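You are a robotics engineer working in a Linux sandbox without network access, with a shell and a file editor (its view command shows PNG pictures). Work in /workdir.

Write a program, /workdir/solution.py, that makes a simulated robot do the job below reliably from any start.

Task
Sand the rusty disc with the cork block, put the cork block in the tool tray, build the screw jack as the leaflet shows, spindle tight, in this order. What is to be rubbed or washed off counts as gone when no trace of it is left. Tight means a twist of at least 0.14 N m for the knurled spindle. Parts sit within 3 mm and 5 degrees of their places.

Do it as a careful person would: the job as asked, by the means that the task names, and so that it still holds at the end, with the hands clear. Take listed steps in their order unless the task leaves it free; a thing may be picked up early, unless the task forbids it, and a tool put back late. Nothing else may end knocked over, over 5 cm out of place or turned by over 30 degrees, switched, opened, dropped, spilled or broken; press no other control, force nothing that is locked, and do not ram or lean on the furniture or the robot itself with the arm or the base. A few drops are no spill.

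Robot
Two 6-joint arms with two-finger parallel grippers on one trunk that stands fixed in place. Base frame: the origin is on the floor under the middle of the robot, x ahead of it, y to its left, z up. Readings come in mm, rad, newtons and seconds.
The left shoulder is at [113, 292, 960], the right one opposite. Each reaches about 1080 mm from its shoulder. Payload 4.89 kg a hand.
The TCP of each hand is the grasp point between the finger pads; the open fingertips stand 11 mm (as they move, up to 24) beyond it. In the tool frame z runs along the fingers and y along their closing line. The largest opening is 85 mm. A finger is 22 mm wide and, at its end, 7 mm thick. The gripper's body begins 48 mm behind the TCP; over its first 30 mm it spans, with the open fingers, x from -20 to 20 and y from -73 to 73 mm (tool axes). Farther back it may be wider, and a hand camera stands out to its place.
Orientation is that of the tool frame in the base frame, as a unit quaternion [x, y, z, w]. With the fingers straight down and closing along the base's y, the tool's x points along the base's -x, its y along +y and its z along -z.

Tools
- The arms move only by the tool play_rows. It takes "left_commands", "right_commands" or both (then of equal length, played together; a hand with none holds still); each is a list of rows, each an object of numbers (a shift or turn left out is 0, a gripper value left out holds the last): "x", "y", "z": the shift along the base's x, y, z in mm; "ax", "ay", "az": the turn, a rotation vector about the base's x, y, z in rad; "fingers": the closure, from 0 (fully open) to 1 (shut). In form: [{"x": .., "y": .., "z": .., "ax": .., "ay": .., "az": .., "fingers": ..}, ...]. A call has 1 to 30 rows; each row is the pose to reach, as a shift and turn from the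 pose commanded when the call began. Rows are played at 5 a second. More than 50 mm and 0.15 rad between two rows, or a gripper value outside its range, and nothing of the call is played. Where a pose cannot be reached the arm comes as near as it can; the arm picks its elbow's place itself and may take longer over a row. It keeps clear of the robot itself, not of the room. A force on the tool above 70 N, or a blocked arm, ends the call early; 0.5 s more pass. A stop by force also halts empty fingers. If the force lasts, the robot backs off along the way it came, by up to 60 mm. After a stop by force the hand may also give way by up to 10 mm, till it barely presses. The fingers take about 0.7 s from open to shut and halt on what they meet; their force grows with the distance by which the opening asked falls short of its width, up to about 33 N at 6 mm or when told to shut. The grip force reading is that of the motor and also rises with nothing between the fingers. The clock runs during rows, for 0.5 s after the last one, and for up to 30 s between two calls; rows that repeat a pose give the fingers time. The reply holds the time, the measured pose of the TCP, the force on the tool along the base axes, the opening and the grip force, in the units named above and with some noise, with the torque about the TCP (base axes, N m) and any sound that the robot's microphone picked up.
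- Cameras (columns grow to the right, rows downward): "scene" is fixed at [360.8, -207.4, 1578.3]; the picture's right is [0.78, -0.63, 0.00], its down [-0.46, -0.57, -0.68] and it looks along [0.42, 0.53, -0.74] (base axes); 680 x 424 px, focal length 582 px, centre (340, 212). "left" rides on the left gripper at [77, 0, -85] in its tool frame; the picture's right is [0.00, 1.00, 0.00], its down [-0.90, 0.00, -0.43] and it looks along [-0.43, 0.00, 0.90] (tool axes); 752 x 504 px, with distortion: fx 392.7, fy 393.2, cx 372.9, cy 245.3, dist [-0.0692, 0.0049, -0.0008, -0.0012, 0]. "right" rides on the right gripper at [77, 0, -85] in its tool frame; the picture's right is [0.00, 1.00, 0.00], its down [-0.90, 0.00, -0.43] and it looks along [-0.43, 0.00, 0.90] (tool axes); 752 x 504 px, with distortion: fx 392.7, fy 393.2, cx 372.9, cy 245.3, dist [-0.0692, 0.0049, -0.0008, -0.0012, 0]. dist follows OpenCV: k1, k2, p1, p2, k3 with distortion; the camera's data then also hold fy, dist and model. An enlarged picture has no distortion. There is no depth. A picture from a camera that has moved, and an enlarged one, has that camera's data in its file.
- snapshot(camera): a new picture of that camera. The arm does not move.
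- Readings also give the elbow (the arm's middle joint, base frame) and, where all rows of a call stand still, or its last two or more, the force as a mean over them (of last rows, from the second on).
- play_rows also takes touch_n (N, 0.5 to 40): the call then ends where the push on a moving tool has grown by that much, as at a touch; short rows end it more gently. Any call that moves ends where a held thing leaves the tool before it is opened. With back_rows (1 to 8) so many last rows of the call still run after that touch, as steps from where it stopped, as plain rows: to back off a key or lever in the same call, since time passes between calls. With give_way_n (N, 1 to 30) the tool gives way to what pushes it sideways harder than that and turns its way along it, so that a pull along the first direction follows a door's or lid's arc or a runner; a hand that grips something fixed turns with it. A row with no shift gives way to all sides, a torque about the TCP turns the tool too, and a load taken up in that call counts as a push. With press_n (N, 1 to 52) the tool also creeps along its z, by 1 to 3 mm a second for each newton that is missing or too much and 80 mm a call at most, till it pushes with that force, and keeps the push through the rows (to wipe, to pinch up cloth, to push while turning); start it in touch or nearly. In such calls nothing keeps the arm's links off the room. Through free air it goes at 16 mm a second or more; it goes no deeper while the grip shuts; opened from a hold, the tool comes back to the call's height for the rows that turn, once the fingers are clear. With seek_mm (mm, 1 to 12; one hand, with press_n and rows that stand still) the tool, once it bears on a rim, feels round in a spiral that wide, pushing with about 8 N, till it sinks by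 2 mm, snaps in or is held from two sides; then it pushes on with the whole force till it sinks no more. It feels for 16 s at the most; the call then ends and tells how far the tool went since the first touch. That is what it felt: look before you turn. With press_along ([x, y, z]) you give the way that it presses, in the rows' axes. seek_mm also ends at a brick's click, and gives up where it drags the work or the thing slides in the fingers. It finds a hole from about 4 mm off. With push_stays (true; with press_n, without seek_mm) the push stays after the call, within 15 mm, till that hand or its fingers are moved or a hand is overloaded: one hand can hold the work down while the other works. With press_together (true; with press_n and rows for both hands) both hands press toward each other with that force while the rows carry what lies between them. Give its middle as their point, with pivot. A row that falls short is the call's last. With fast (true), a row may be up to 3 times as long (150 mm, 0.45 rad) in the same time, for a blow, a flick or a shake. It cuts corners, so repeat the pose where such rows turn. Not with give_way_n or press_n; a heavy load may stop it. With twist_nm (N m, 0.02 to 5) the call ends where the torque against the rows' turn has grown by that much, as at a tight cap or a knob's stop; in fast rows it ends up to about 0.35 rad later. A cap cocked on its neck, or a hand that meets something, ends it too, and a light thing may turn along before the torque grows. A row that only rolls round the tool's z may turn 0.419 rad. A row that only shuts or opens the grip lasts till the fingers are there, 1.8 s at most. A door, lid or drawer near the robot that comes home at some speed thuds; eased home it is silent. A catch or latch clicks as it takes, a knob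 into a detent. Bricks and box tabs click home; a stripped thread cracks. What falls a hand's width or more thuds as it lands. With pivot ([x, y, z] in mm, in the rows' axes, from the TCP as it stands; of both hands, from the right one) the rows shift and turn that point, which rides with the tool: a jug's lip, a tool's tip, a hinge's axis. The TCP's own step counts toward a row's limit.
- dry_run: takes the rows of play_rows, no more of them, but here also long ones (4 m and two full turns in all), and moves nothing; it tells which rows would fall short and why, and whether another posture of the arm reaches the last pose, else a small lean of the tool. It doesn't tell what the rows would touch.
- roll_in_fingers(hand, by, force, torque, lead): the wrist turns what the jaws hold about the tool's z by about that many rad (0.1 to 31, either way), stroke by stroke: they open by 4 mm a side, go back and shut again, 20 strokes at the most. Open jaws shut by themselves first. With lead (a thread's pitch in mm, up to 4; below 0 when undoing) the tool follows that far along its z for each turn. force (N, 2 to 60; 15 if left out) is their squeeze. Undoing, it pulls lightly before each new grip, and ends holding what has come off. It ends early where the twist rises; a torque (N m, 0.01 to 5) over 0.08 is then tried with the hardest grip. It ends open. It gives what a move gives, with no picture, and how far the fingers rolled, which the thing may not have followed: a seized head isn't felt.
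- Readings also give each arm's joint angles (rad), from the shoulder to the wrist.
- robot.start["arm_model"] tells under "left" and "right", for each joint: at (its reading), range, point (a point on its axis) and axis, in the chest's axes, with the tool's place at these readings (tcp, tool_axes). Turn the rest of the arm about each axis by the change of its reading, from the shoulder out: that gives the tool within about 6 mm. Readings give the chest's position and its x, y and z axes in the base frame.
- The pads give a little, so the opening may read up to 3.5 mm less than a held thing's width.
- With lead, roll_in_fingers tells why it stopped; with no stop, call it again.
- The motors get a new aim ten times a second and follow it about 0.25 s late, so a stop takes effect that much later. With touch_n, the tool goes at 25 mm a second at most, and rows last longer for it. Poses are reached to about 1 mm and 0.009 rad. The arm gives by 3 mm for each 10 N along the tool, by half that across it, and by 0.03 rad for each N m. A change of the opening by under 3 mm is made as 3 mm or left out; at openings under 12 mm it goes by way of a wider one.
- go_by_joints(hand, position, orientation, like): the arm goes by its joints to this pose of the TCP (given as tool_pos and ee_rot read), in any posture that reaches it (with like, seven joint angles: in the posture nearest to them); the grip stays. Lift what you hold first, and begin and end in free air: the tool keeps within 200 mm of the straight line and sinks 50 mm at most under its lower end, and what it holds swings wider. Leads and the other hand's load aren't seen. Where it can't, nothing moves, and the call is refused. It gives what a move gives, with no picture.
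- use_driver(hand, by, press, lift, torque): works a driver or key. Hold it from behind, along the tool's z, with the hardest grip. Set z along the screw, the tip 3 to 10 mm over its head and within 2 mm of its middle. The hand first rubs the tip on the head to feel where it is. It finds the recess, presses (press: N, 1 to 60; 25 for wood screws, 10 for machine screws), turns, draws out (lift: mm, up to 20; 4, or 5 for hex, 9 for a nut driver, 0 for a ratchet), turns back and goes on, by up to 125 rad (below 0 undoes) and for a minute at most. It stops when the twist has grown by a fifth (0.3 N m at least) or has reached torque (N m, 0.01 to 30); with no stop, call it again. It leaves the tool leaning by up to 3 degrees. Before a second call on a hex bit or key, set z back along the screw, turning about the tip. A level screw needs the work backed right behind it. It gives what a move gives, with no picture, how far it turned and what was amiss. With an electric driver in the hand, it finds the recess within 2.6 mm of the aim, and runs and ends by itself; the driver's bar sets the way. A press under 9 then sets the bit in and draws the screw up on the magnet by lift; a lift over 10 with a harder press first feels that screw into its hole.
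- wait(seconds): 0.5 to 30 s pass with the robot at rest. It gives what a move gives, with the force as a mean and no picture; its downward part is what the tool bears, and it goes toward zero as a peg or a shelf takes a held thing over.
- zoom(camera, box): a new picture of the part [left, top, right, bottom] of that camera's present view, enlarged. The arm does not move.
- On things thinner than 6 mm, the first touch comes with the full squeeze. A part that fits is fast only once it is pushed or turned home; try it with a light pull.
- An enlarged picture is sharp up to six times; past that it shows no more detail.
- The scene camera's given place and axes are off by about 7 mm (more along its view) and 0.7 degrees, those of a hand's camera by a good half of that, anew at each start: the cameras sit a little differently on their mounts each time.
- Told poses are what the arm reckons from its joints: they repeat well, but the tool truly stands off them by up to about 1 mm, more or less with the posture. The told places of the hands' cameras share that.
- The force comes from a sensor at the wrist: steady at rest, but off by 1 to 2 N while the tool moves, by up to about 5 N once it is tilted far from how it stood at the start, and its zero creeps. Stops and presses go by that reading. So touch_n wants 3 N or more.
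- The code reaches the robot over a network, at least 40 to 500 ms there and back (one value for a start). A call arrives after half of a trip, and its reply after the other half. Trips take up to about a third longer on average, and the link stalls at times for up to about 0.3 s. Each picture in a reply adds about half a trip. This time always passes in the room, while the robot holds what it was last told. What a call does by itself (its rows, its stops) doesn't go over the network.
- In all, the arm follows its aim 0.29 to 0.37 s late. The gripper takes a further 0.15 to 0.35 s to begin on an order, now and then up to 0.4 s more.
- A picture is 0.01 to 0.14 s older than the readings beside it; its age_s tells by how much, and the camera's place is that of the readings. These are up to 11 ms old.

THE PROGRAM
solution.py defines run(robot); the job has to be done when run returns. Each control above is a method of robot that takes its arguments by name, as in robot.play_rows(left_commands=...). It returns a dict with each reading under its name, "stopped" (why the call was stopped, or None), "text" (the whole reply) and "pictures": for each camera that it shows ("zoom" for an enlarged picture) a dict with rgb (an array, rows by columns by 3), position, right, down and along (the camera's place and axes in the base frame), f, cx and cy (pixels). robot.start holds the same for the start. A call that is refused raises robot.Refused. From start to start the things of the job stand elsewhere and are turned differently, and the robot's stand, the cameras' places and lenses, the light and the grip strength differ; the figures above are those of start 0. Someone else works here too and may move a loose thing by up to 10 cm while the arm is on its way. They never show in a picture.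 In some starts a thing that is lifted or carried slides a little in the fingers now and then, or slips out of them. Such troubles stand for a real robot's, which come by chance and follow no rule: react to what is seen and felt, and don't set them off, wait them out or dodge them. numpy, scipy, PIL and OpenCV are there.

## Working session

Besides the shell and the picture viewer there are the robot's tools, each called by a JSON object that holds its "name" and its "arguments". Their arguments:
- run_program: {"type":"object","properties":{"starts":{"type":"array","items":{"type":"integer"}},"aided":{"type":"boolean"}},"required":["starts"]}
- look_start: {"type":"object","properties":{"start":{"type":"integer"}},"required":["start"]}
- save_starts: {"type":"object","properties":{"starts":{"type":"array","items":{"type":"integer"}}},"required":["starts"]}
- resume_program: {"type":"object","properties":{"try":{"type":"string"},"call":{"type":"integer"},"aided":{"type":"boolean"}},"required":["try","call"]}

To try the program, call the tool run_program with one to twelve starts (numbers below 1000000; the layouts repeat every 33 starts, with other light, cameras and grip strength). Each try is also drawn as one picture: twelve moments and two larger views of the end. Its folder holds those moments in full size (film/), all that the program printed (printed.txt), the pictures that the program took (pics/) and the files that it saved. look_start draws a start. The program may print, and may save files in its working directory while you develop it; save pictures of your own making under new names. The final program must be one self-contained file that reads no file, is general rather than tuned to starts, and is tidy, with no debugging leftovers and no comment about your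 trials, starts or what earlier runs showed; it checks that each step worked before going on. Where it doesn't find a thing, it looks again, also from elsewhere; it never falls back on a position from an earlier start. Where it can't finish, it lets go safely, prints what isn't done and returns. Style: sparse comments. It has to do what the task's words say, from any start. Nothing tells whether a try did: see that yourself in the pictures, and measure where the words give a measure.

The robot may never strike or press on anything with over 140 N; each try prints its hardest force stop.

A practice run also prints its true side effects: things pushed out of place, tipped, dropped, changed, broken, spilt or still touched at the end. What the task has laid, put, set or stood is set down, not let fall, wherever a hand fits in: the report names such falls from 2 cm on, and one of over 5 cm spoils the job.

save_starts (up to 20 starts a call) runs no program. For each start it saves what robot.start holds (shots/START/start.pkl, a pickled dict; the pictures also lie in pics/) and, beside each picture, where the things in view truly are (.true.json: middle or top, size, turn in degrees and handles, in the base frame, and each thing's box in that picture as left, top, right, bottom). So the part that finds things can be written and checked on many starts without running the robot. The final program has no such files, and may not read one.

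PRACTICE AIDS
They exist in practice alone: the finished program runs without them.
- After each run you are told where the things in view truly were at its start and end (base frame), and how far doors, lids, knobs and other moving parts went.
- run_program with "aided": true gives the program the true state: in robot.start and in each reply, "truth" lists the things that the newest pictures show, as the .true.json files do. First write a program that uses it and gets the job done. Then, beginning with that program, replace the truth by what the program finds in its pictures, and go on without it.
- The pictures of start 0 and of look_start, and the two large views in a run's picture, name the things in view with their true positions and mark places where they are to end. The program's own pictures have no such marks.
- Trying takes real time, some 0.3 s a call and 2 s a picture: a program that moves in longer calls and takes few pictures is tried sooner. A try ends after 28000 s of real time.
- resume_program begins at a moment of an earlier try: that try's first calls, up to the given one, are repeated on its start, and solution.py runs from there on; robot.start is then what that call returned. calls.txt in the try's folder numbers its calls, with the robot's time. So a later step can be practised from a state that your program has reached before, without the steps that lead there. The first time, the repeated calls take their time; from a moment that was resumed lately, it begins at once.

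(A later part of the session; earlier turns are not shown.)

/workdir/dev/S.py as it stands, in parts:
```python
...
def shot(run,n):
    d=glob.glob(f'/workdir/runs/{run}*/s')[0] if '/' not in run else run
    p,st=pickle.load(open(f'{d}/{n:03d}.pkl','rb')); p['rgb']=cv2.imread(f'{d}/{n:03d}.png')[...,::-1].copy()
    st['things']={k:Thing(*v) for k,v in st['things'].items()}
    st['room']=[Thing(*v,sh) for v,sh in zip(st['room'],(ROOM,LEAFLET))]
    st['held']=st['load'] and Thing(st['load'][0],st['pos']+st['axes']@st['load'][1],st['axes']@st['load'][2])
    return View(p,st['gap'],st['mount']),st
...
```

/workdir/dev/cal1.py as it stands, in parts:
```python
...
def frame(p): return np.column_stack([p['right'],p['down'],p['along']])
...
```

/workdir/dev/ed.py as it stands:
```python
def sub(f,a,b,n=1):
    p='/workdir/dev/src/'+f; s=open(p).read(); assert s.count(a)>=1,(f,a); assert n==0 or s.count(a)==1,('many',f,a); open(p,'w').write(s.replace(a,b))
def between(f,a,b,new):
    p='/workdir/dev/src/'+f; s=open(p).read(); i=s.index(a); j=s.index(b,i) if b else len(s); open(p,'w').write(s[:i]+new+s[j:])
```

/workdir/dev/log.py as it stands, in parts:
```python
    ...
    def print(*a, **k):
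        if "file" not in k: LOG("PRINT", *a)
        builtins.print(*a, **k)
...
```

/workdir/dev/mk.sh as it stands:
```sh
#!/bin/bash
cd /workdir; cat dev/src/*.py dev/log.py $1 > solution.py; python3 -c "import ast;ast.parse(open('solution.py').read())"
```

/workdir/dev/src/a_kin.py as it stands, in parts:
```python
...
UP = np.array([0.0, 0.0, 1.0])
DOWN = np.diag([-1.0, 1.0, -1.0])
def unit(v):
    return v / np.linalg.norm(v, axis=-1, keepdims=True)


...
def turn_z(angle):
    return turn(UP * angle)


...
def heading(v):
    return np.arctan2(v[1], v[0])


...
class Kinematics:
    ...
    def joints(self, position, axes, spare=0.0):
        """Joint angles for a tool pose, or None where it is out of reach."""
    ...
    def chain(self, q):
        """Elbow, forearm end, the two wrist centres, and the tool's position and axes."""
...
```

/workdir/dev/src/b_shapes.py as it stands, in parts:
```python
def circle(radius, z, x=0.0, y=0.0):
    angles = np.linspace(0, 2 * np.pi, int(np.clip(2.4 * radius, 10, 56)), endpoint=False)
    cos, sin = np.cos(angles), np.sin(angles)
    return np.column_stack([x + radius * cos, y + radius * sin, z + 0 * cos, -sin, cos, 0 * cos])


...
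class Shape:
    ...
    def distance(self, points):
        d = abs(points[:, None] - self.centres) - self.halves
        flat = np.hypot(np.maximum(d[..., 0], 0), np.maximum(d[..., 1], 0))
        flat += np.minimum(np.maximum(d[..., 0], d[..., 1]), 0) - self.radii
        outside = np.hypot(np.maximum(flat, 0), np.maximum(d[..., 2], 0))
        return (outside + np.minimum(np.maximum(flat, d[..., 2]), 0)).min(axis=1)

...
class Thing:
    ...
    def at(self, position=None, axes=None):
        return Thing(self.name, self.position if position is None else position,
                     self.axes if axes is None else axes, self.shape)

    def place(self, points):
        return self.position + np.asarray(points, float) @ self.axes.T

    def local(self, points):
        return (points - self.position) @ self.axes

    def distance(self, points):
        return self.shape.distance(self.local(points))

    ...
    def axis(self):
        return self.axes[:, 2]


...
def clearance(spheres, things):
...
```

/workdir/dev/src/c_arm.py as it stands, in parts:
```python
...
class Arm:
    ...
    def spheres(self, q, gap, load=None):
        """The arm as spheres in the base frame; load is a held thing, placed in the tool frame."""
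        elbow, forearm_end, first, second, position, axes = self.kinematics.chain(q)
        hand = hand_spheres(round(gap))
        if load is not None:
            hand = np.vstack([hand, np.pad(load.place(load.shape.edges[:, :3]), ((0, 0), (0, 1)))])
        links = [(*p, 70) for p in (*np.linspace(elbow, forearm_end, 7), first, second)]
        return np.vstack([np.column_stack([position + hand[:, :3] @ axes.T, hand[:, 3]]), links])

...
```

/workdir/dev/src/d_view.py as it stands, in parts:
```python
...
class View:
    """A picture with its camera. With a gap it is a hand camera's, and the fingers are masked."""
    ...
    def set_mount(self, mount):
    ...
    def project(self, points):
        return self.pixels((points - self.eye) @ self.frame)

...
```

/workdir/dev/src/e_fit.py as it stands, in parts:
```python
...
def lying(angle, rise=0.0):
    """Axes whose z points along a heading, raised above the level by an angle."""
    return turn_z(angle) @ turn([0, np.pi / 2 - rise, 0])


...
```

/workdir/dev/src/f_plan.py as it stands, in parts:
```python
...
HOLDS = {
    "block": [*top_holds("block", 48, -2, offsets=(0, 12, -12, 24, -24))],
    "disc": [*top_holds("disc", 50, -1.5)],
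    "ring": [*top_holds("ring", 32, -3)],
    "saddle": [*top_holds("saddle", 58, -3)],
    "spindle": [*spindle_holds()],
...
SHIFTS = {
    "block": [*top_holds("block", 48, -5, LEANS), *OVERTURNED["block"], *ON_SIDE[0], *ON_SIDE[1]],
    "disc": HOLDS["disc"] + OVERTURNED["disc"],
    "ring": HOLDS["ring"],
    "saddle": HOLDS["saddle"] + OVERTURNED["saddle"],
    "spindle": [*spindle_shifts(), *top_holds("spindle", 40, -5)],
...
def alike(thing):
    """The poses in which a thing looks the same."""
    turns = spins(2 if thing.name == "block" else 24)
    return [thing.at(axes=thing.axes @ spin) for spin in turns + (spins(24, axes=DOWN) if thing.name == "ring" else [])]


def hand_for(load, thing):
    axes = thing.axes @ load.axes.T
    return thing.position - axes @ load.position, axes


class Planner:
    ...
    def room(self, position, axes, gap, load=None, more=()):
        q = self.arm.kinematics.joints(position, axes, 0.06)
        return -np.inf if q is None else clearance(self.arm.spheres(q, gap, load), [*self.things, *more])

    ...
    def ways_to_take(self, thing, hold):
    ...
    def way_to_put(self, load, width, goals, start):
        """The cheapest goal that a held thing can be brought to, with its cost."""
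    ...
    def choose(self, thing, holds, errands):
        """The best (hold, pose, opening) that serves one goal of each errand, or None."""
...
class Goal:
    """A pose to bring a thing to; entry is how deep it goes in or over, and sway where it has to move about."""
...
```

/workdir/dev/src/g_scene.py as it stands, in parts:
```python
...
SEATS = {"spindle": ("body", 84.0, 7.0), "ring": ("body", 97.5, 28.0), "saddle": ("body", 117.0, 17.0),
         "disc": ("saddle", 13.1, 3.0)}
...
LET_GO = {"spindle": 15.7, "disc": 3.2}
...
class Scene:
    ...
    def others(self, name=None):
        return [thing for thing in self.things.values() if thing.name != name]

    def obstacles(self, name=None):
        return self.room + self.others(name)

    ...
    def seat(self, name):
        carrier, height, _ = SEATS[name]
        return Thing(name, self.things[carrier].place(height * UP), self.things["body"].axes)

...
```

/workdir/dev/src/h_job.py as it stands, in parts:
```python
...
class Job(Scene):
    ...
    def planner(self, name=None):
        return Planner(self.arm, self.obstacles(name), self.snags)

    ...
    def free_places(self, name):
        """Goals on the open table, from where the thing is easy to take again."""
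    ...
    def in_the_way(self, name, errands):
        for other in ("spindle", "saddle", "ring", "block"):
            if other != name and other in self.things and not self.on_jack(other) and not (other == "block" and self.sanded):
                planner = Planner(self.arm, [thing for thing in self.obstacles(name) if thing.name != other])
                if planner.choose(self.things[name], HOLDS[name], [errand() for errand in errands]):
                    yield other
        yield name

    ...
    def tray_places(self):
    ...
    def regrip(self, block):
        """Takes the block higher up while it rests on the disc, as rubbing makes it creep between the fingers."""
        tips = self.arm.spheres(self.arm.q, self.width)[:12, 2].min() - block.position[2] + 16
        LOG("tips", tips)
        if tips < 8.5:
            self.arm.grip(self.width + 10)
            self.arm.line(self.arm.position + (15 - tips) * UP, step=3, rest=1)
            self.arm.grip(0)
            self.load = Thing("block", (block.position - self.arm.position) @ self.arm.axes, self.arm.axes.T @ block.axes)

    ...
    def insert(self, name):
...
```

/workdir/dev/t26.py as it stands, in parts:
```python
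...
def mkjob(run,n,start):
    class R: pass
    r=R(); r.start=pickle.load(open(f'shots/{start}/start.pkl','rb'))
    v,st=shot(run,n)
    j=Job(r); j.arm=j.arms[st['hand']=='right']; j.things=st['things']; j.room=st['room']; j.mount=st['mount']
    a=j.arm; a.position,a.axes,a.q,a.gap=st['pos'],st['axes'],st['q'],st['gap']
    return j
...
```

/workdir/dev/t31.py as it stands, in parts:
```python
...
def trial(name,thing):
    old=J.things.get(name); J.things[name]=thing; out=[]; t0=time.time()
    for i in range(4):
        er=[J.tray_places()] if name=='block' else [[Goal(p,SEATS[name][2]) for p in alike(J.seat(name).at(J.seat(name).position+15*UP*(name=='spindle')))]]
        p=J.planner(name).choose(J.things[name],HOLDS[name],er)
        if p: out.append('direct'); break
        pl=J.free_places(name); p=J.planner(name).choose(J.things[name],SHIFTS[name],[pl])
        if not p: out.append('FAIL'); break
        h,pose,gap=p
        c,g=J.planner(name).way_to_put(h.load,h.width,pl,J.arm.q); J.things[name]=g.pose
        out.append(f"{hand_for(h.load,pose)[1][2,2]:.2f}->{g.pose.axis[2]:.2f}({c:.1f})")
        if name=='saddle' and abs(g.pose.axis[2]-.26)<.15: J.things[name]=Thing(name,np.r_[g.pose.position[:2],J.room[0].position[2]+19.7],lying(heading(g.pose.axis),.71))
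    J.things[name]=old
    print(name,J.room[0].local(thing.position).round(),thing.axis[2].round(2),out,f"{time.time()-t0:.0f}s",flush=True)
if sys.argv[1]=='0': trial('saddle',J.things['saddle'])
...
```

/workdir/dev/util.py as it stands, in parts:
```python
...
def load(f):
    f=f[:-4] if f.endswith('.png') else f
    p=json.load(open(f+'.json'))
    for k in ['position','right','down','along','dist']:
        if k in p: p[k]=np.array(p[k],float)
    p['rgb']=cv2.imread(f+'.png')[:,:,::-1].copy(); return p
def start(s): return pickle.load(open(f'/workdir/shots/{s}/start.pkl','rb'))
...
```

View /workdir/dev/m.png

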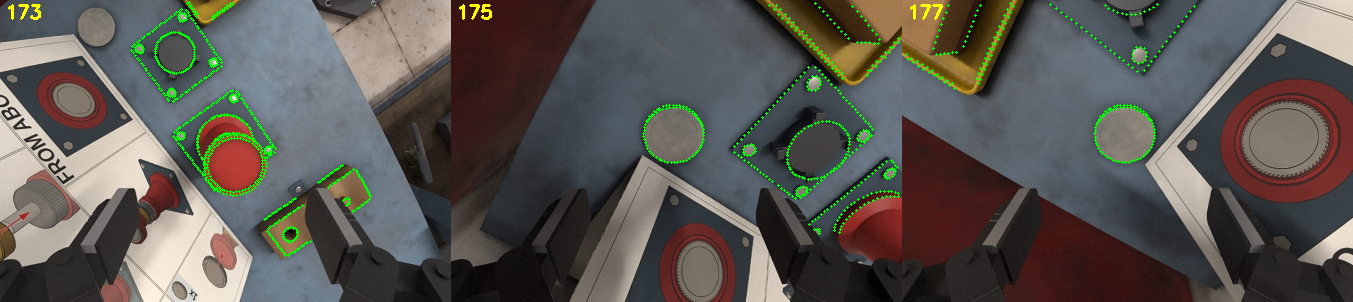

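```bash
cd /workdir; cat > dev/t35.py <<'EOF'
import sys; sys.path.insert(0,'/workdir/dev')
from t26 import *
import collections
J=mkjob('028_start215',180,215%33)
d=shot('028_start215',177)[1]
t=Thing('disc',[639.1,-661.19,742.84],np.eye(3)); J.things['disc']=t
print(J.room[0].local(t.position), J.room[0].local(J.room[1].position), J.room[0].position)
P=J.planner('disc'); a=J.arm
for h in HOLDS['disc']:
    c=collections.Counter()
    for pose in alike(t):
        pos,ax=hand_for(h.load,pose); q=a.kinematics.joints(pos,ax,0.06)
        if q is None: c['reach']+=1; continue
        r=min((clearance(a.spheres(q,56),[o]),o.name) for o in J.obstacles('disc'))
        c[r[1] if r[0]<0.8 else 'ok']+=1
        if h.cost==0: print(round(r[0],1),r[1][:4],end='; ')
    print(round(h.cost,1),dict(c),len(list(P.ways_to_take(t,h))))
EOF
python3 dev/t35.py
```

```text
[  49.98 -226.63    2.83] [ 75. -24.  -0.] [ 764.08 -465.64  740.04]
-35.7 room; -35.7 room; -35.7 room; -35.7 room; -35.7 room; -35.7 room; -35.7 room; -35.7 room; -35.7 room; -35.7 room; -35.7 room; -35.7 room; -35.7 room; -35.7 room; -35.7 room; -35.7 room; -35.7 room; -35.7 room; -35.7 room; -35.7 room; -35.7 room; -35.7 room; -35.7 room; 0.0 {'room': 23, 'reach': 1} 0
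0.8 {'room': 23, 'reach': 1} 0
0.8 {'room': 21, 'leaflet': 2, 'reach': 1} 0
1.5 {'leaflet': 10, 'room': 13, 'reach': 1} 0
1.5 {'room': 15, 'reach': 2, 'leaflet': 7} 0
2.2 {'leaflet': 11, 'room': 12, 'reach': 1} 0
2.2 {'room': 13, 'leaflet': 9, 'reach': 2} 0
3.0 {'leaflet': 11, 'room': 12, 'reach': 1} 0
3.0 {'room': 13, 'leaflet': 9, 'reach': 2} 0
```

```bash
cd /workdir; cat > dev/t36.py <<'EOF'
import sys; sys.path.insert(0,'/workdir/dev')
from S import *
import re
ims=[]
for run,n in (('023_start120',3),('023_start120',5),('028_start215',5),('028_start215',3)):
    al=[int(m) for m in re.findall(r"\[(\d+)\] snapshot",open(f'/workdir/runs/{run}/trace.txt').read())]
    st=shot(run,al[-1])[1]; v=shot(run,n if n in al else al[1])[0]; v.set_mount(st['mount']); room=st['room'][0]
    im=v.rgb.copy()
    def line(a,b,c):
        P=room.place(np.linspace(a,b,200)); P=P[(P-v.eye)@v.frame[:,2]>50]
        for u in v.project(P): cv2.circle(im,(int(u[0]),int(u[1])),1,c,-1)
    line((-190,-365,230),(590,-365,230),(0,255,0)); line((-190,-365,230),(-190,-900,230),(0,255,0))
    line((-190,-380,200),(590,-380,200),(255,255,0)); line((-190,-380,200),(-190,-900,200),(255,255,0))
    line((-190,-380,0),(590,-380,0),(0,255,255))
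    ims.append(im)
cv2.imwrite('/workdir/dev/m.png',np.vstack([np.hstack(ims[:2]),np.hstack(ims[2:])])[...,::-1])
EOF
python3 dev/t36.py
```

```text
(no output)
```

View /workdir/dev/m.png

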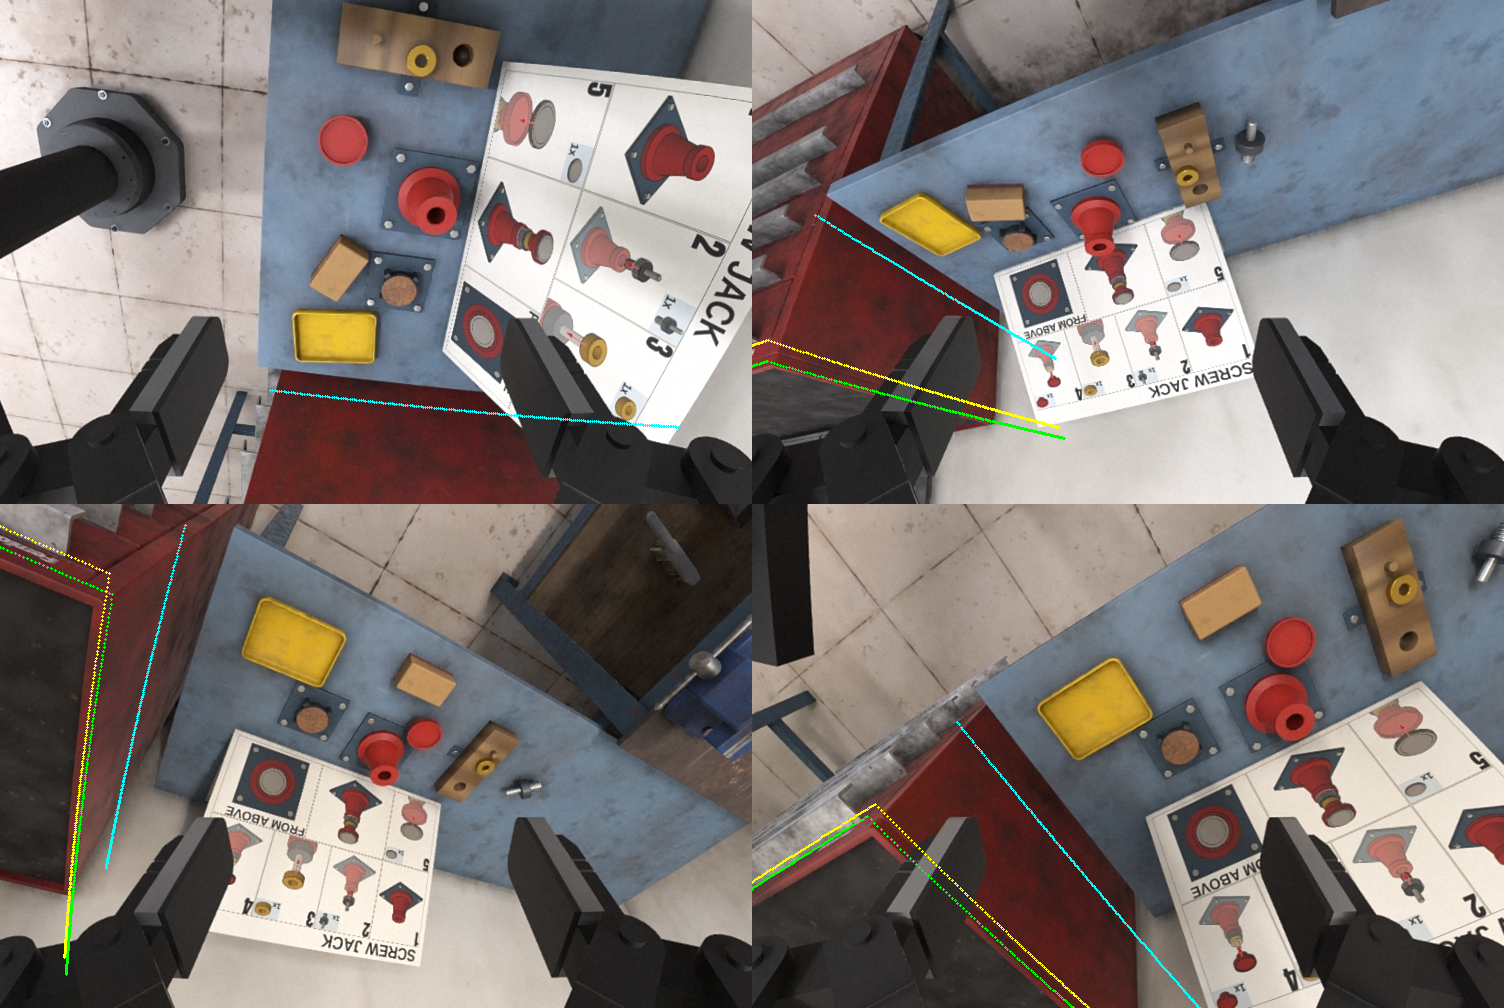

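```bash
cd /workdir; cat > dev/t37.py <<'EOF'
import sys; sys.path.insert(0,'/workdir/dev')
from S import *
ims=[]
for s in (0,5,8,17,21,30):
    st=pickle.load(open(f'/workdir/shots/{s}/start.pkl','rb'))
    class R: start=st
    v=View(st['pictures']['scene']); im=v.rgb.copy()
    for h in ('left','right'):
        a=Arm(R,h); e,f,p1,p2,t,ax=a.kinematics.chain(a.q)
        for p in (*np.linspace(e,f,5),p1,p2):
            z=(p-v.eye)@v.frame[:,2]
            if z>80:
                u=v.project(p[None])[0]
                for r,c in ((70,(255,0,0)),(48,(0,255,0))): cv2.circle(im,(int(u[0]),int(u[1])),int(r*v.focal[0]/z),c,1)
    ims.append(im)
print(a.kinematics.upper,a.kinematics.fore,a.kinematics.offset,a.kinematics.wrist,a.kinematics.tool)
cv2.imwrite('/workdir/dev/m.png',cv2.resize(np.vstack([np.hstack(ims[:3]),np.hstack(ims[3:])]),None,fx=.75,fy=.75,interpolation=cv2.INTER_AREA)[...,::-1])
EOF
python3 dev/t37.py
```

```text
424.9529866904655 391.9459654931548 134.03286000000008 100.00538000000002 242.0955255069833
```

View /workdir/dev/m.png

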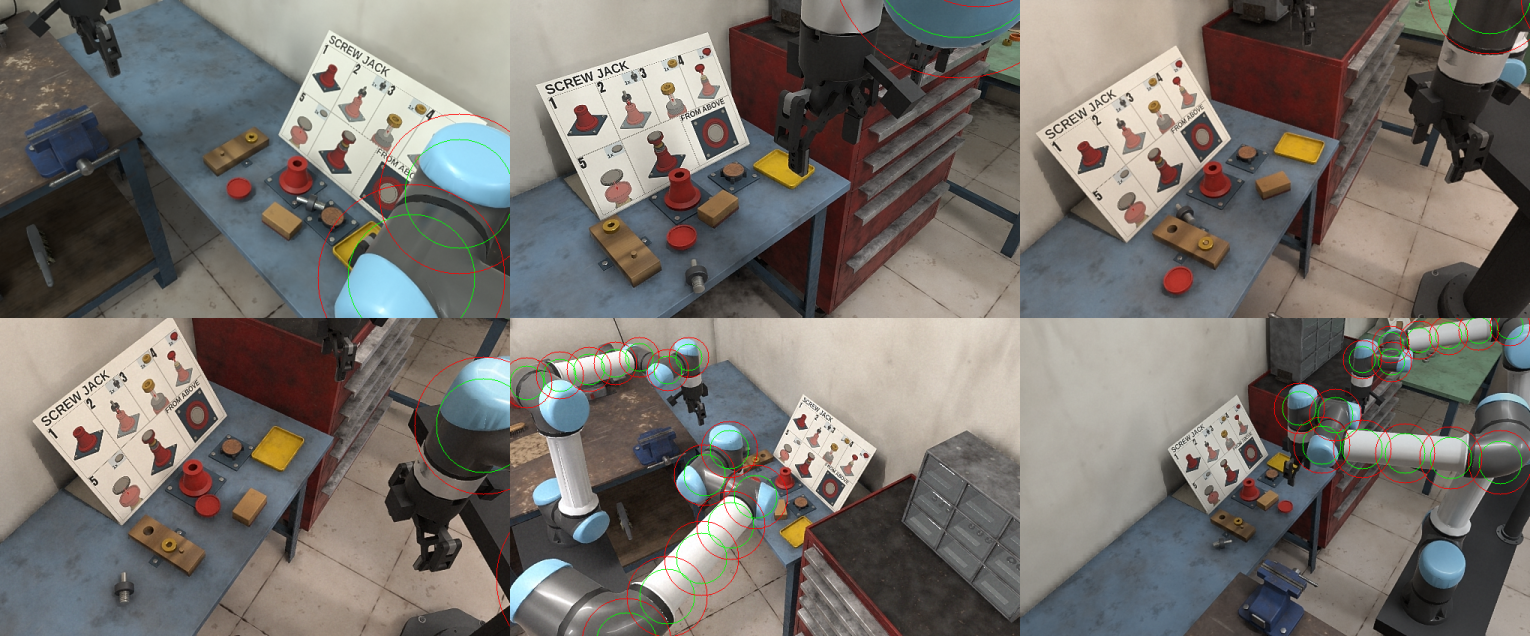

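```bash
cd /workdir/dev; python3 - <<'EOF'
from ed import *
sub('c_arm.py', '''        links = [(*p, 70) for p in (*np.linspace(elbow, forearm_end, 7), first, second)]
''', '''        links = [(*elbow, 75)]
        for a, b, count in ((elbow, forearm_end, 10), (forearm_end, first, 4), (first, second, 4), (second, position, 1)):
            links += [(*point, 50) for point in np.linspace(a + 20 * unit(a - b), b, count)]
''')
sub('h_job.py', 'if tips < 8.5:', 'if tips < 10:')
sub('h_job.py', '(15 - tips)', '(16 - tips)')
EOF
cd ..; dev/mk.sh; python3 dev/t35.py | tail -9 | cut -c1-200; cat > dev/t38.py <<'EOF'
import sys; sys.path.insert(0,'/workdir/dev')
from t26 import *
import re
rng=np.random.default_rng(int(sys.argv[1]))
runs=sorted(glob.glob('/workdir/runs/028*'))
POSES={'disc':[(3.5,np.eye(3)),(3.5,DOWN)],'ring':[(5.5,np.eye(3))],'saddle':[(14,np.eye(3)),(14,DOWN),(19.7,lying(0,.71))],'spindle':[(20,lying(0))],'block':[(16,np.eye(3)),(16,DOWN)]}
order=['block','spindle','ring','saddle','disc']
for k in range(int(sys.argv[2])):
    run=os.path.basename(runs[rng.integers(len(runs))]); s=int(run.split('start')[1])
    al=[int(m) for m in re.findall(r"\[(\d+)\] snapshot",open(f'/workdir/runs/{run}/trace.txt').read())]
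    J=mkjob(run,al[12],s%33)
    name=order[rng.integers(5)]
    for n in order[:order.index(name)]:
        J.things[n]=J.tray_places()[0].pose if n=='block' else J.seat(n)
    J.sanded=name!='block'
    h0,ax=POSES[name][rng.integers(len(POSES[name]))]
    while True:
        t=Thing(name,J.room[0].place([rng.uniform(-170,90),rng.uniform(-280,300),h0]),turn_z(rng.uniform(0,6.3))@ax)
        if min(o.distance(t.place(t.shape.edges[:,:3])).min() for o in J.others(name)+J.room[1:])>0 and min(o.distance(t.position[None]).min() for o in J.others(name))>3: break
    J.things[name]=t; out=[]; t0=time.time()
    er=[J.tray_places] if name=='block' else [lambda: [Goal(p,SEATS[name][2]) for p in alike(J.seat(name).at(J.seat(name).position+LET_GO.get(name,0)*UP))]]
    def shift(n):
        pl=J.free_places(n); p=J.planner(n).choose(J.things[n],SHIFTS[n],[pl])
        if not p: return False
        h,pose,gap=p
        c,g=J.planner(n).way_to_put(h.load,h.width,pl,J.arm.q); J.things[n]=g.pose
        out.append(f"{n}:{g.pose.axis[2]:.2f}")
        if n=='saddle' and abs(g.pose.axis[2]-.26)<.15: J.things[n]=Thing(n,np.r_[g.pose.position[:2],J.room[0].position[2]+19.7],lying(heading(g.pose.axis),.71))
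        return True
    res='FAIL'
    for i in range(5):
        if J.planner(name).choose(J.things[name],HOLDS[name],[e() for e in er]): res='ok'; break
        if not any(shift(o) for o in J.in_the_way(name,er)): break
    near=sorted((round(o.distance(t.place(t.shape.edges[:,:3])).min()),o.name) for o in J.others(name)+J.room[1:])[:2]
    print(res,s,name,J.room[0].local(t.position).round()[:2],round(t.axis[2],1),out,near,f"{time.time()-t0:.0f}s",flush=True)
EOF
(timeout 500 python3 dev/t38.py 0 110 > /tmp/a0 & timeout 500 python3 dev/t38.py 1 110 > /tmp/a1; wait); cat /tmp/a0 /tmp/a1 | awk '{print $1,$3}' | sort | uniq -c | tr '\n' ' '; echo; grep -h FAIL /tmp/a0 /tmp/a1 | sort -k3,3 | cut -c1-120
```

```text
-15.7 room; -15.7 room; -15.7 room; -15.7 room; -15.7 room; -15.7 room; -15.7 room; -15.7 room; -15.7 room; -16.0 leaf; -15.7 room; -15.7 room; -15.7 room; -15.7 room; -15.7 room; -15.7 room; -15.7 ro
0.8 {'room': 16, 'leaflet': 5, 'reach': 1, 'ok': 2} 2
0.8 {'room': 14, 'leaflet': 9, 'reach': 1} 0
1.5 {'leaflet': 10, 'room': 13, 'reach': 1} 0
1.5 {'room': 14, 'leaflet': 8, 'reach': 2} 0
2.2 {'leaflet': 11, 'room': 12, 'reach': 1} 0
2.2 {'room': 13, 'leaflet': 9, 'reach': 2} 0
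3.0 {'leaflet': 11, 'room': 12, 'reach': 1} 0
3.0 {'room': 13, 'leaflet': 9, 'reach': 2} 0
      2 FAIL block       1 FAIL disc       1 FAIL ring       2 FAIL saddle       1 FAIL spindle      39 ok block      44 ok disc      41 ok ring      44 ok saddle      45 ok spindle 
FAIL 107 block [ 52. 193.] 1.0 [] [(1, 'leaflet'), (2, 'rack')] 3s
FAIL 215 block [ -6. 258.] -1.0 [] [(6, 'rack'), (6, 'spindle')] 2s
FAIL 107 disc [ 52. 220.] 1.0 [] [(3, 'leaflet'), (9, 'rack')] 5s
FAIL 107 ring [ 30. 266.] 1.0 [] [(37, 'leaflet'), (50, 'rack')] 1s
FAIL 202 saddle [  88. -271.] -1.0 [] [(2, 'leaflet'), (79, 'holder')] 3s
FAIL 204 saddle [-56. 101.] 0.7 [] [(2, 'rack'), (22, 'body')] 4s
FAIL 107 spindle [  9. 289.] 0.0 [] [(50, 'leaflet'), (51, 'saddle')] 2s
```

{"name": "run_program", "arguments": {"starts": [215,210,211,212,213,214,216,217,218,219]}}

```text
start 215: the program ran to its end; ended at 1638 s after 790 calls; force stops 0; side effects: none; picture: runs/029_start215/film.png
truly, at the start (base frame, mm): cork block middle [649.0, -368.0, 756.0], turned 46.0 degrees; rusty disc middle [658.0, -551.0, 763.0], turned -45.0 degrees; tool tray top [538.0, -535.0, 744.0], turned -44.0 degrees; thrust ring middle [841.0, -296.0, 773.0], turned -148.0 degrees; jack saddle middle [744.0, -388.0, 754.0], turned -83.0 degrees; knurled spindle middle [943.0, -225.0, 760.0], turned 89.0 degrees; vice screw bar middle [682.0, 4.0, 846.0], turned to 0.0 degrees (shut 0.0, open 200.0); vice jaw middle [735.0, 57.0, 870.0], slid to 0.0 (shut 0.0, open 80.0); tool tray middle [538.0, -535.0, 747.0], turned -44.0 degrees; bottom left small parts cabinet drawer middle [470.0, -994.0, 1008.0], slid to 0.0 (shut 0.0, open 125.0)
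truly, at the end (base frame, mm): cork block middle [543.0, -538.0, 760.0], turned 47.0 degrees; rusty disc middle [777.0, -529.0, 752.0], turned -38.0 degrees; tool tray top [538.0, -535.0, 744.0], turned -44.0 degrees; thrust ring middle [764.0, -466.0, 838.0], turned -148.0 degrees; jack saddle middle [764.0, -466.0, 857.0], turned -98.0 degrees; knurled spindle middle [764.0, -466.0, 826.0], turned 141.0 degrees; jack leaflet middle [869.0, -607.0, 873.0], turned -135.0 degrees; tool tray middle [538.0, -535.0, 747.0], turned -44.0 degrees
truly, parts that move: vice screw bar turns from 0 (shut) to 200 (open) degrees: 0 at the start, 0 to 0 on the way, 0 at the end; vice jaw slides from 0 (shut) to 80 (open) mm: 0 at the start, 0 to 0 on the way, 0 at the end; bottom left small parts cabinet drawer slides from 0 (shut) to 125 (open) mm: 0 at the start, 0 to 0 on the way, 0 at the end; top tool cabinet drawer slides from 0 (shut) to 375 (open) mm: 0 at the start, 0 to 0 on the way, 0 at the end; bottom middle small parts cabinet drawer slides from 0 (shut) to 125 (open) mm: 0 at the start, 0 to 0 on the way, 0 at the end
Trying again: the spindle slipped out of the fingers
Trying again: the ring slipped out of the fingers
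Trying again: the disc slipped out of the fingers
Trying again: the disc is not to be seen
Trying again: the disc is not to be seen
Trying again: the disc is not to be seen
Trying again: the disc is not to be seen
Trying again: the disc is not to be seen
Trying again: the disc is not to be seen
Trying again: the disc is not to be seen
Not done: lay the disc in the saddle; check the result

start 210: the program ran to its end; ended at 588 s after 233 calls; force stops 0; side effects: none; picture: runs/029_start210/film.png
truly, at the start (base frame, mm): cork block middle [666.0, 400.0, 756.0], turned -2.0 degrees; rusty disc middle [805.0, 175.0, 763.0], turned 0.0 degrees; tool tray top [746.0, 80.0, 744.0], turned -90.0 degrees; thrust ring middle [725.0, 480.0, 773.0], turned -90.0 degrees; jack saddle middle [624.0, 514.0, 754.0], turned 53.0 degrees; knurled spindle middle [739.0, 541.0, 760.0], turned 138.0 degrees; vice screw bar middle [430.0, 585.0, 846.0], turned to 0.0 degrees (shut 0.0, open 200.0); vice jaw middle [430.0, 660.0, 870.0], slid to 0.0 (shut 0.0, open 80.0); tool tray middle [746.0, 80.0, 747.0], turned -90.0 degrees
truly, at the end (base frame, mm): cork block middle [746.0, 79.0, 760.0], turned -180.0 degrees; rusty disc middle [820.0, 310.0, 871.0], turned 24.0 degrees; tool tray top [746.0, 80.0, 744.0], turned -90.0 degrees; thrust ring middle [820.0, 310.0, 838.0], turned -90.0 degrees; jack saddle middle [820.0, 310.0, 857.0], turned 13.0 degrees; knurled spindle middle [820.0, 310.0, 826.0], turned -131.0 degrees; jack leaflet middle [983.0, 293.0, 873.0], turned -89.0 degrees; tool tray middle [746.0, 80.0, 747.0], turned -90.0 degrees; vice screw bar middle [430.0, 585.0, 846.0], turned to 0.0 degrees (shut 0.0, open 200.0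)
truly, parts that move: vice screw bar turns from 0 (shut) to 200 (open) degrees: 0 at the start, 0 to 0 on the way, 0 at the end; vice jaw slides from 0 (shut) to 80 (open) mm: 0 at the start, 0 to 0 on the way, 0 at the end; bottom left small parts cabinet drawer slides from 0 (shut) to 125 (open) mm: 0 at the start, 0 to 0 on the way, 0 at the end
Trying again: the disc slipped out of the fingers
The job is done.

start 211: the program ran to its end; ended at 573 s after 212 calls; force stops 0; side effects: none; picture: runs/029_start211/film.png
truly, at the start (base frame, mm): cork block middle [754.0, 228.0, 756.0], turned 104.0 degrees; rusty disc middle [854.0, 124.0, 764.0], turned 0.0 degrees; tool tray top [949.0, 6.0, 744.0], turned -92.0 degrees; thrust ring middle [794.0, 421.0, 773.0], turned -95.0 degrees; jack saddle middle [866.0, 594.0, 754.0], turned 6.0 degrees; knurled spindle middle [726.0, 340.0, 760.0], turned -42.0 degrees; vice screw bar middle [480.0, 535.0, 846.0], turned to 0.0 degrees (shut 0.0, open 200.0); vice jaw middle [480.0, 610.0, 870.0], slid to 0.0 (shut 0.0, open 80.0); jack leaflet middle [1022.0, 314.0, 873.0], turned -87.0 degrees
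truly, at the end (base frame, mm): cork block middle [945.0, 7.0, 760.0], turned 0.0 degrees; rusty disc middle [870.0, 260.0, 871.0], turned 21.0 degrees; tool tray top [949.0, 6.0, 744.0], turned -92.0 degrees; thrust ring middle [870.0, 260.0, 838.0], turned -131.0 degrees; jack saddle middle [870.0, 260.0, 857.0], turned -39.0 degrees; knurled spindle middle [870.0, 260.0, 826.0], turned -155.0 degrees; jack leaflet middle [1022.0, 314.0, 873.0], turned -87.0 degrees; vice screw bar middle [480.0, 535.0, 846.0], turned to 0.0 degrees (shut 0.0, open 200.0)
truly, parts that move: vice screw bar turns from 0 (shut) to 200 (open) degrees: 0 at the start, 0 to 0 on the way, 0 at the end; vice jaw slides from 0 (shut) to 80 (open) mm: 0 at the start, 0 to 0 on the way, 0 at the end; bottom left small parts cabinet drawer slides from 0 (shut) to 125 (open) mm: 0 at the start, 0 to 0 on the way, 0 at the end
Trying again: the spindle slipped out of the fingers
The job is done.

start 212: the program ran to its end; ended at 618 s after 215 calls; force stops 0; side effects: none; picture: runs/029_start212/film.png
truly, at the start (base frame, mm): cork block middle [716.0, 229.0, 756.0], turned -150.0 degrees; rusty disc middle [805.0, 125.0, 763.0], turned 0.0 degrees; tool tray top [760.0, 13.0, 744.0], turned -74.0 degrees; thrust ring middle [725.0, 430.0, 773.0], turned -90.0 degrees; jack saddle middle [684.0, 126.0, 754.0], turned -92.0 degrees; knurled spindle middle [832.0, 503.0, 762.0], turned 172.0 degrees; vice screw bar middle [430.0, 535.0, 846.0], turned to 0.0 degrees (shut 0.0, open 200.0); vice jaw middle [430.0, 610.0, 870.0], slid to 0.0 (shut 0.0, open 80.0); tool tray middle [760.0, 13.0, 747.0], turned -74.0 degrees
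truly, at the end (base frame, mm): cork block middle [760.0, 13.0, 760.0], turned -164.0 degrees; rusty disc middle [820.0, 260.0, 871.0], turned -57.0 degrees; tool tray top [760.0, 13.0, 744.0], turned -74.0 degrees; thrust ring middle [820.0, 260.0, 838.0], turned -90.0 degrees; jack saddle middle [820.0, 260.0, 857.0], turned -86.0 degrees; knurled spindle middle [820.0, 260.0, 826.0], turned 125.0 degrees; jack leaflet middle [987.0, 280.0, 873.0], turned -88.0 degrees; tool tray middle [760.0, 13.0, 747.0], turned -74.0 degrees
truly, parts that move: vice screw bar turns from 0 (shut) to 200 (open) degrees: 0 at the start, 0 to 0 on the way, 0 at the end; vice jaw slides from 0 (shut) to 80 (open) mm: 0 at the start, 0 to 0 on the way, 0 at the end
Trying again: the disc slipped out of the fingers
The job is done.

start 213: the program ran to its end; ended at 539 s after 196 calls; force stops 0; side effects: none; picture: runs/029_start213/film.png
truly, at the start (base frame, mm): cork block middle [738.0, 270.0, 756.0], turned -68.0 degrees; rusty disc middle [855.0, 275.0, 763.0], turned 0.0 degrees; tool tray top [825.0, 148.0, 744.0], turned -93.0 degrees; thrust ring middle [813.0, 586.0, 773.0], turned -92.0 degrees; jack saddle middle [700.0, 488.0, 754.0], turned -110.0 degrees; knurled spindle middle [740.0, 335.0, 762.0], turned 90.0 degrees; vice screw bar middle [480.0, 685.0, 846.0], turned to 0.0 degrees (shut 0.0, open 200.0); vice jaw middle [480.0, 760.0, 870.0], slid to 0.0 (shut 0.0, open 80.0); top tool cabinet drawer middle [819.0, -300.0, 872.0], slid to 0.0 (shut 0.0, open 375.0)
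truly, at the end (base frame, mm): cork block middle [825.0, 148.0, 760.0], turned 177.0 degrees; rusty disc middle [870.0, 410.0, 871.0], turned 14.0 degrees; tool tray top [825.0, 148.0, 744.0], turned -93.0 degrees; thrust ring middle [870.0, 410.0, 838.0], turned -92.0 degrees; jack saddle middle [870.0, 410.0, 857.0], turned -80.0 degrees; knurled spindle middle [870.0, 410.0, 826.0], turned 173.0 degrees; jack leaflet middle [1028.0, 360.0, 873.0], turned -95.0 degrees; tool tray middle [825.0, 148.0, 747.0], turned -93.0 degrees; vice screw bar middle [480.0, 685.0, 846.0], turned to 0.0 degrees (shut 0.0, open 200.0)
truly, parts that move: vice screw bar turns from 0 (shut) to 200 (open) degrees: 0 at the start, 0 to 0 on the way, 0 at the end; vice jaw slides from 0 (shut) to 80 (open) mm: 0 at the start, 0 to 0 on the way, 0 at the end; top tool cabinet drawer slides from 0 (shut) to 375 (open) mm: 0 at the start, 0 to 0 on the way, 0 at the end; second tool cabinet drawer slides from 0 (shut) to 375 (open) mm: 0 at the start, 0 to 0 on the way, 0 at the end
The job is done.

start 214: the program ran to its end; ended at 567 s after 232 calls; force stops 0; side effects: none; picture: runs/029_start214/film.png
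truly, at the start (base frame, mm): cork block middle [681.0, 217.0, 756.0], turned -16.0 degrees; rusty disc middle [805.0, 175.0, 763.0], turned 0.0 degrees; tool tray top [677.0, 95.0, 744.0], turned 179.0 degrees; thrust ring middle [747.0, 479.0, 773.0], turned -90.0 degrees; jack saddle middle [694.0, 339.0, 754.0], turned -92.0 degrees; knurled spindle middle [643.0, 473.0, 760.0], turned 41.0 degrees; vice screw bar middle [430.0, 585.0, 846.0], turned to 0.0 degrees (shut 0.0, open 200.0); vice jaw middle [430.0, 660.0, 870.0], slid to 0.0 (shut 0.0, open 80.0); tool tray middle [677.0, 95.0, 747.0], turned 179.0 degrees; top tool cabinet drawer middle [769.0, -400.0, 872.0], slid to 0.0 (shut 0.0, open 375.0)
truly, at the end (base frame, mm): cork block middle [676.0, 91.0, 760.0], turned -92.0 degrees; rusty disc middle [820.0, 310.0, 871.0], turned 15.0 degrees; tool tray top [677.0, 95.0, 744.0], turned 179.0 degrees; thrust ring middle [820.0, 310.0, 838.0], turned -91.0 degrees; jack saddle middle [820.0, 310.0, 857.0], turned -77.0 degrees; knurled spindle middle [820.0, 310.0, 826.0], turned 76.0 degrees; jack leaflet middle [970.0, 229.0, 873.0], turned -95.0 degrees; tool tray middle [677.0, 95.0, 747.0], turned 179.0 degrees
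truly, parts that move: vice screw bar turns from 0 (shut) to 200 (open) degrees: 0 at the start, 0 to 0 on the way, 0 at the end; vice jaw slides from 0 (shut) to 80 (open) mm: 0 at the start, 0 to 0 on the way, 0 at the end; top tool cabinet drawer slides from 0 (shut) to 375 (open) mm: 0 at the start, 0 to 0 on the way, 0 at the end; bottom left small parts cabinet drawer slides from 0 (shut) to 125 (open) mm: 0 at the start, 0 to 0 on the way, 0 at the end
Trying again: the ring slipped out of the fingers
The job is done.

start 216: the program ran to its end; ended at 607 s after 196 calls; force stops 0; side effects: none; picture: runs/029_start216/film.png
truly, at the start (base frame, mm): cork block middle [725.0, 188.0, 756.0], turned 82.0 degrees; rusty disc middle [805.0, 125.0, 763.0], turned 0.0 degrees; tool tray top [699.0, 45.0, 744.0], turned -87.0 degrees; thrust ring middle [766.0, 421.0, 773.0], turned -96.0 degrees; jack saddle middle [662.0, 338.0, 754.0], turned 131.0 degrees; knurled spindle middle [627.0, 180.0, 760.0], turned 166.0 degrees; vice screw bar middle [430.0, 535.0, 846.0], turned to 0.0 degrees (shut 0.0, open 200.0); vice jaw middle [430.0, 610.0, 870.0], slid to 0.0 (shut 0.0, open 80.0); tool tray middle [699.0, 45.0, 747.0], turned -87.0 degrees; top tool cabinet drawer middle [769.0, -450.0, 872.0], slid to 0.0 (shut 0.0, open 375.0)
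truly, at the end (base frame, mm): cork block middle [699.0, 42.0, 760.0], turned 4.0 degrees; rusty disc middle [820.0, 259.0, 871.0], turned 12.0 degrees; tool tray top [699.0, 45.0, 744.0], turned -87.0 degrees; jack saddle middle [820.0, 260.0, 857.0], turned 161.0 degrees; knurled spindle middle [820.0, 260.0, 826.0], turned -134.0 degrees; jack leaflet middle [975.0, 240.0, 873.0], turned -90.0 degrees; tool tray middle [699.0, 45.0, 747.0], turned -87.0 degrees
truly, parts that move: vice screw bar turns from 0 (shut) to 200 (open) degrees: 0 at the start, 0 to 0 on the way, 0 at the end; vice jaw slides from 0 (shut) to 80 (open) mm: 0 at the start, 0 to 0 on the way, 0 at the end; top tool cabinet drawer slides from 0 (shut) to 375 (open) mm: 0 at the start, 0 to 0 on the way, 0 at the end
The job is done.

start 217: the program ran to its end; ended at 617 s after 220 calls; force stops 0; side effects: none; picture: runs/029_start217/film.png
truly, at the start (base frame, mm): cork block middle [773.0, 282.0, 756.0], turned 94.0 degrees; rusty disc middle [855.0, 225.0, 763.0], turned 0.0 degrees; tool tray top [763.0, 105.0, 744.0], turned -98.0 degrees; thrust ring middle [775.0, 530.0, 773.0], turned -90.0 degrees; jack saddle middle [793.0, 374.0, 754.0], turned -92.0 degrees; knurled spindle middle [775.0, 586.0, 760.0], turned -169.0 degrees; vice screw bar middle [480.0, 635.0, 846.0], turned to 0.0 degrees (shut 0.0, open 200.0); vice jaw middle [480.0, 710.0, 870.0], slid to 0.0 (shut 0.0, open 80.0); tool tray middle [763.0, 105.0, 747.0], turned -98.0 degrees; top tool cabinet drawer middle [819.0, -350.0, 872.0], slid to 0.0 (shut 0.0, open 375.0)
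truly, at the end (base frame, mm): cork block middle [766.0, 104.0, 760.0], turned -8.0 degrees; rusty disc middle [871.0, 360.0, 871.0], turned 15.0 degrees; tool tray top [763.0, 105.0, 744.0], turned -98.0 degrees; thrust ring middle [870.0, 360.0, 838.0], turned -120.0 degrees; jack saddle middle [870.0, 360.0, 857.0], turned -109.0 degrees; knurled spindle middle [870.0, 360.0, 826.0], turned -128.0 degrees; jack leaflet middle [1026.0, 303.0, 873.0], turned -92.0 degrees; tool tray middle [763.0, 105.0, 747.0], turned -98.0 degrees; vice screw bar middle [480.0, 635.0, 846.0], turned to 0.0 degrees (shut 0.0, open 200.0)
truly, parts that move: vice screw bar turns from 0 (shut) to 200 (open) degrees: 0 at the start, 0 to 0 on the way, 0 at the end; vice jaw slides from 0 (shut) to 80 (open) mm: 0 at the start, 0 to 0 on the way, 0 at the end; top tool cabinet drawer slides from 0 (shut) to 375 (open) mm: 0 at the start, 0 to 0 on the way, 0 at the end; bottom left small parts cabinet drawer slides from 0 (shut) to 125 (open) mm: 0 at the start, 0 to 0 on the way, 0 at the end
The job is done.

start 218: the program ran to its end; ended at 621 s after 218 calls; force stops 0; side effects: none; picture: runs/029_start218/film.png
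truly, at the start (base frame, mm): cork block middle [779.0, 256.0, 756.0], turned -170.0 degrees; rusty disc middle [905.0, 225.0, 763.0], turned 0.0 degrees; tool tray top [852.0, 113.0, 744.0], turned -85.0 degrees; thrust ring middle [872.0, 523.0, 773.0], turned -77.0 degrees; jack saddle middle [722.0, 360.0, 754.0], turned -8.0 degrees; knurled spindle middle [930.0, 478.0, 762.0], turned 171.0 degrees; vice screw bar middle [530.0, 635.0, 846.0], turned to 0.0 degrees (shut 0.0, open 200.0); vice jaw middle [530.0, 710.0, 870.0], slid to 0.0 (shut 0.0, open 80.0)
truly, at the end (base frame, mm): cork block middle [851.0, 113.0, 760.0], turned -175.0 degrees; rusty disc middle [921.0, 360.0, 871.0], turned 16.0 degrees; tool tray top [852.0, 113.0, 744.0], turned -85.0 degrees; thrust ring middle [920.0, 360.0, 838.0], turned -77.0 degrees; jack saddle middle [920.0, 360.0, 857.0], turned 37.0 degrees; knurled spindle middle [920.0, 360.0, 826.0], turned -11.0 degrees; jack leaflet middle [1088.0, 384.0, 873.0], turned -93.0 degrees; tool tray middle [852.0, 113.0, 747.0], turned -85.0 degrees; vice screw bar middle [530.0, 635.0, 846.0], turned to 0.0 degrees (shut 0.0, open 200.0)
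truly, parts that move: vice screw bar turns from 0 (shut) to 200 (open) degrees: 0 at the start, 0 to 0 on the way, 0 at the end; vice jaw slides from 0 (shut) to 80 (open) mm: 0 at the start, 0 to 0 on the way, 0 at the end; bottom left small parts cabinet drawer slides from 0 (shut) to 125 (open) mm: 0 at the start, 0 to 0 on the way, 0 at the end
The job is done.

start 219: the program ran to its end; ended at 607 s after 234 calls; force stops 0; side effects: none; picture: runs/029_start219/film.png
truly, at the start (base frame, mm): cork block middle [768.0, 143.0, 756.0], turned 64.0 degrees; rusty disc middle [855.0, 125.0, 763.0], turned 0.0 degrees; tool tray top [775.0, 18.0, 744.0], turned -83.0 degrees; thrust ring middle [825.0, 417.0, 773.0], turned -88.0 degrees; jack saddle middle [752.0, 318.0, 754.0], turned -36.0 degrees; knurled spindle middle [814.0, 514.0, 760.0], turned -10.0 degrees; vice screw bar middle [480.0, 535.0, 846.0], turned to 0.0 degrees (shut 0.0, open 200.0); vice jaw middle [480.0, 610.0, 870.0], slid to 0.0 (shut 0.0, open 80.0); tool tray middle [775.0, 18.0, 747.0], turned -83.0 degrees; top tool cabinet drawer middle [819.0, -450.0, 872.0], slid to 0.0 (shut 0.0, open 375.0); second tool cabinet drawer middle [819.0, -450.0, 779.0], slid to 0.0 (shut 0.0, open 375.0); bottom left small parts cabinet drawer middle [1035.0, -321.0, 1008.0], slid to 0.0 (shut 0.0, open 125.0)
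truly, at the end (base frame, mm): cork block middle [777.0, 19.0, 760.0], turned 7.0 degrees; rusty disc middle [870.0, 260.0, 871.0], turned 15.0 degrees; tool tray top [775.0, 18.0, 744.0], turned -83.0 degrees; thrust ring middle [870.0, 260.0, 838.0], turned -87.0 degrees; jack saddle middle [870.0, 260.0, 857.0], turned -65.0 degrees; knurled spindle middle [870.0, 260.0, 826.0], turned -128.0 degrees; jack leaflet middle [1030.0, 229.0, 873.0], turned -87.0 degrees; tool tray middle [775.0, 18.0, 747.0], turned -83.0 degrees; vice screw bar middle [480.0, 535.0, 846.0], turned to 0.0 degrees (shut 0.0, open 200.0)
truly, parts that move: vice screw bar turns from 0 (shut) to 200 (open) degrees: 0 at the start, 0 to 0 on the way, 0 at the end; vice jaw slides from 0 (shut) to 80 (open) mm: 0 at the start, 0 to 0 on the way, 0 at the end; top tool cabinet drawer slides from 0 (shut) to 375 (open) mm: 0 at the start, 0 to 0 on the way, 0 at the end; second tool cabinet drawer slides from 0 (shut) to 375 (open) mm: 0 at the start, 0 to 0 on the way, 0 at the end; bottom left small parts cabinet drawer slides from 0 (shut) to 125 (open) mm: 0 at the start, 0 to 0 on the way, 0 at the end
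The job is done.
```

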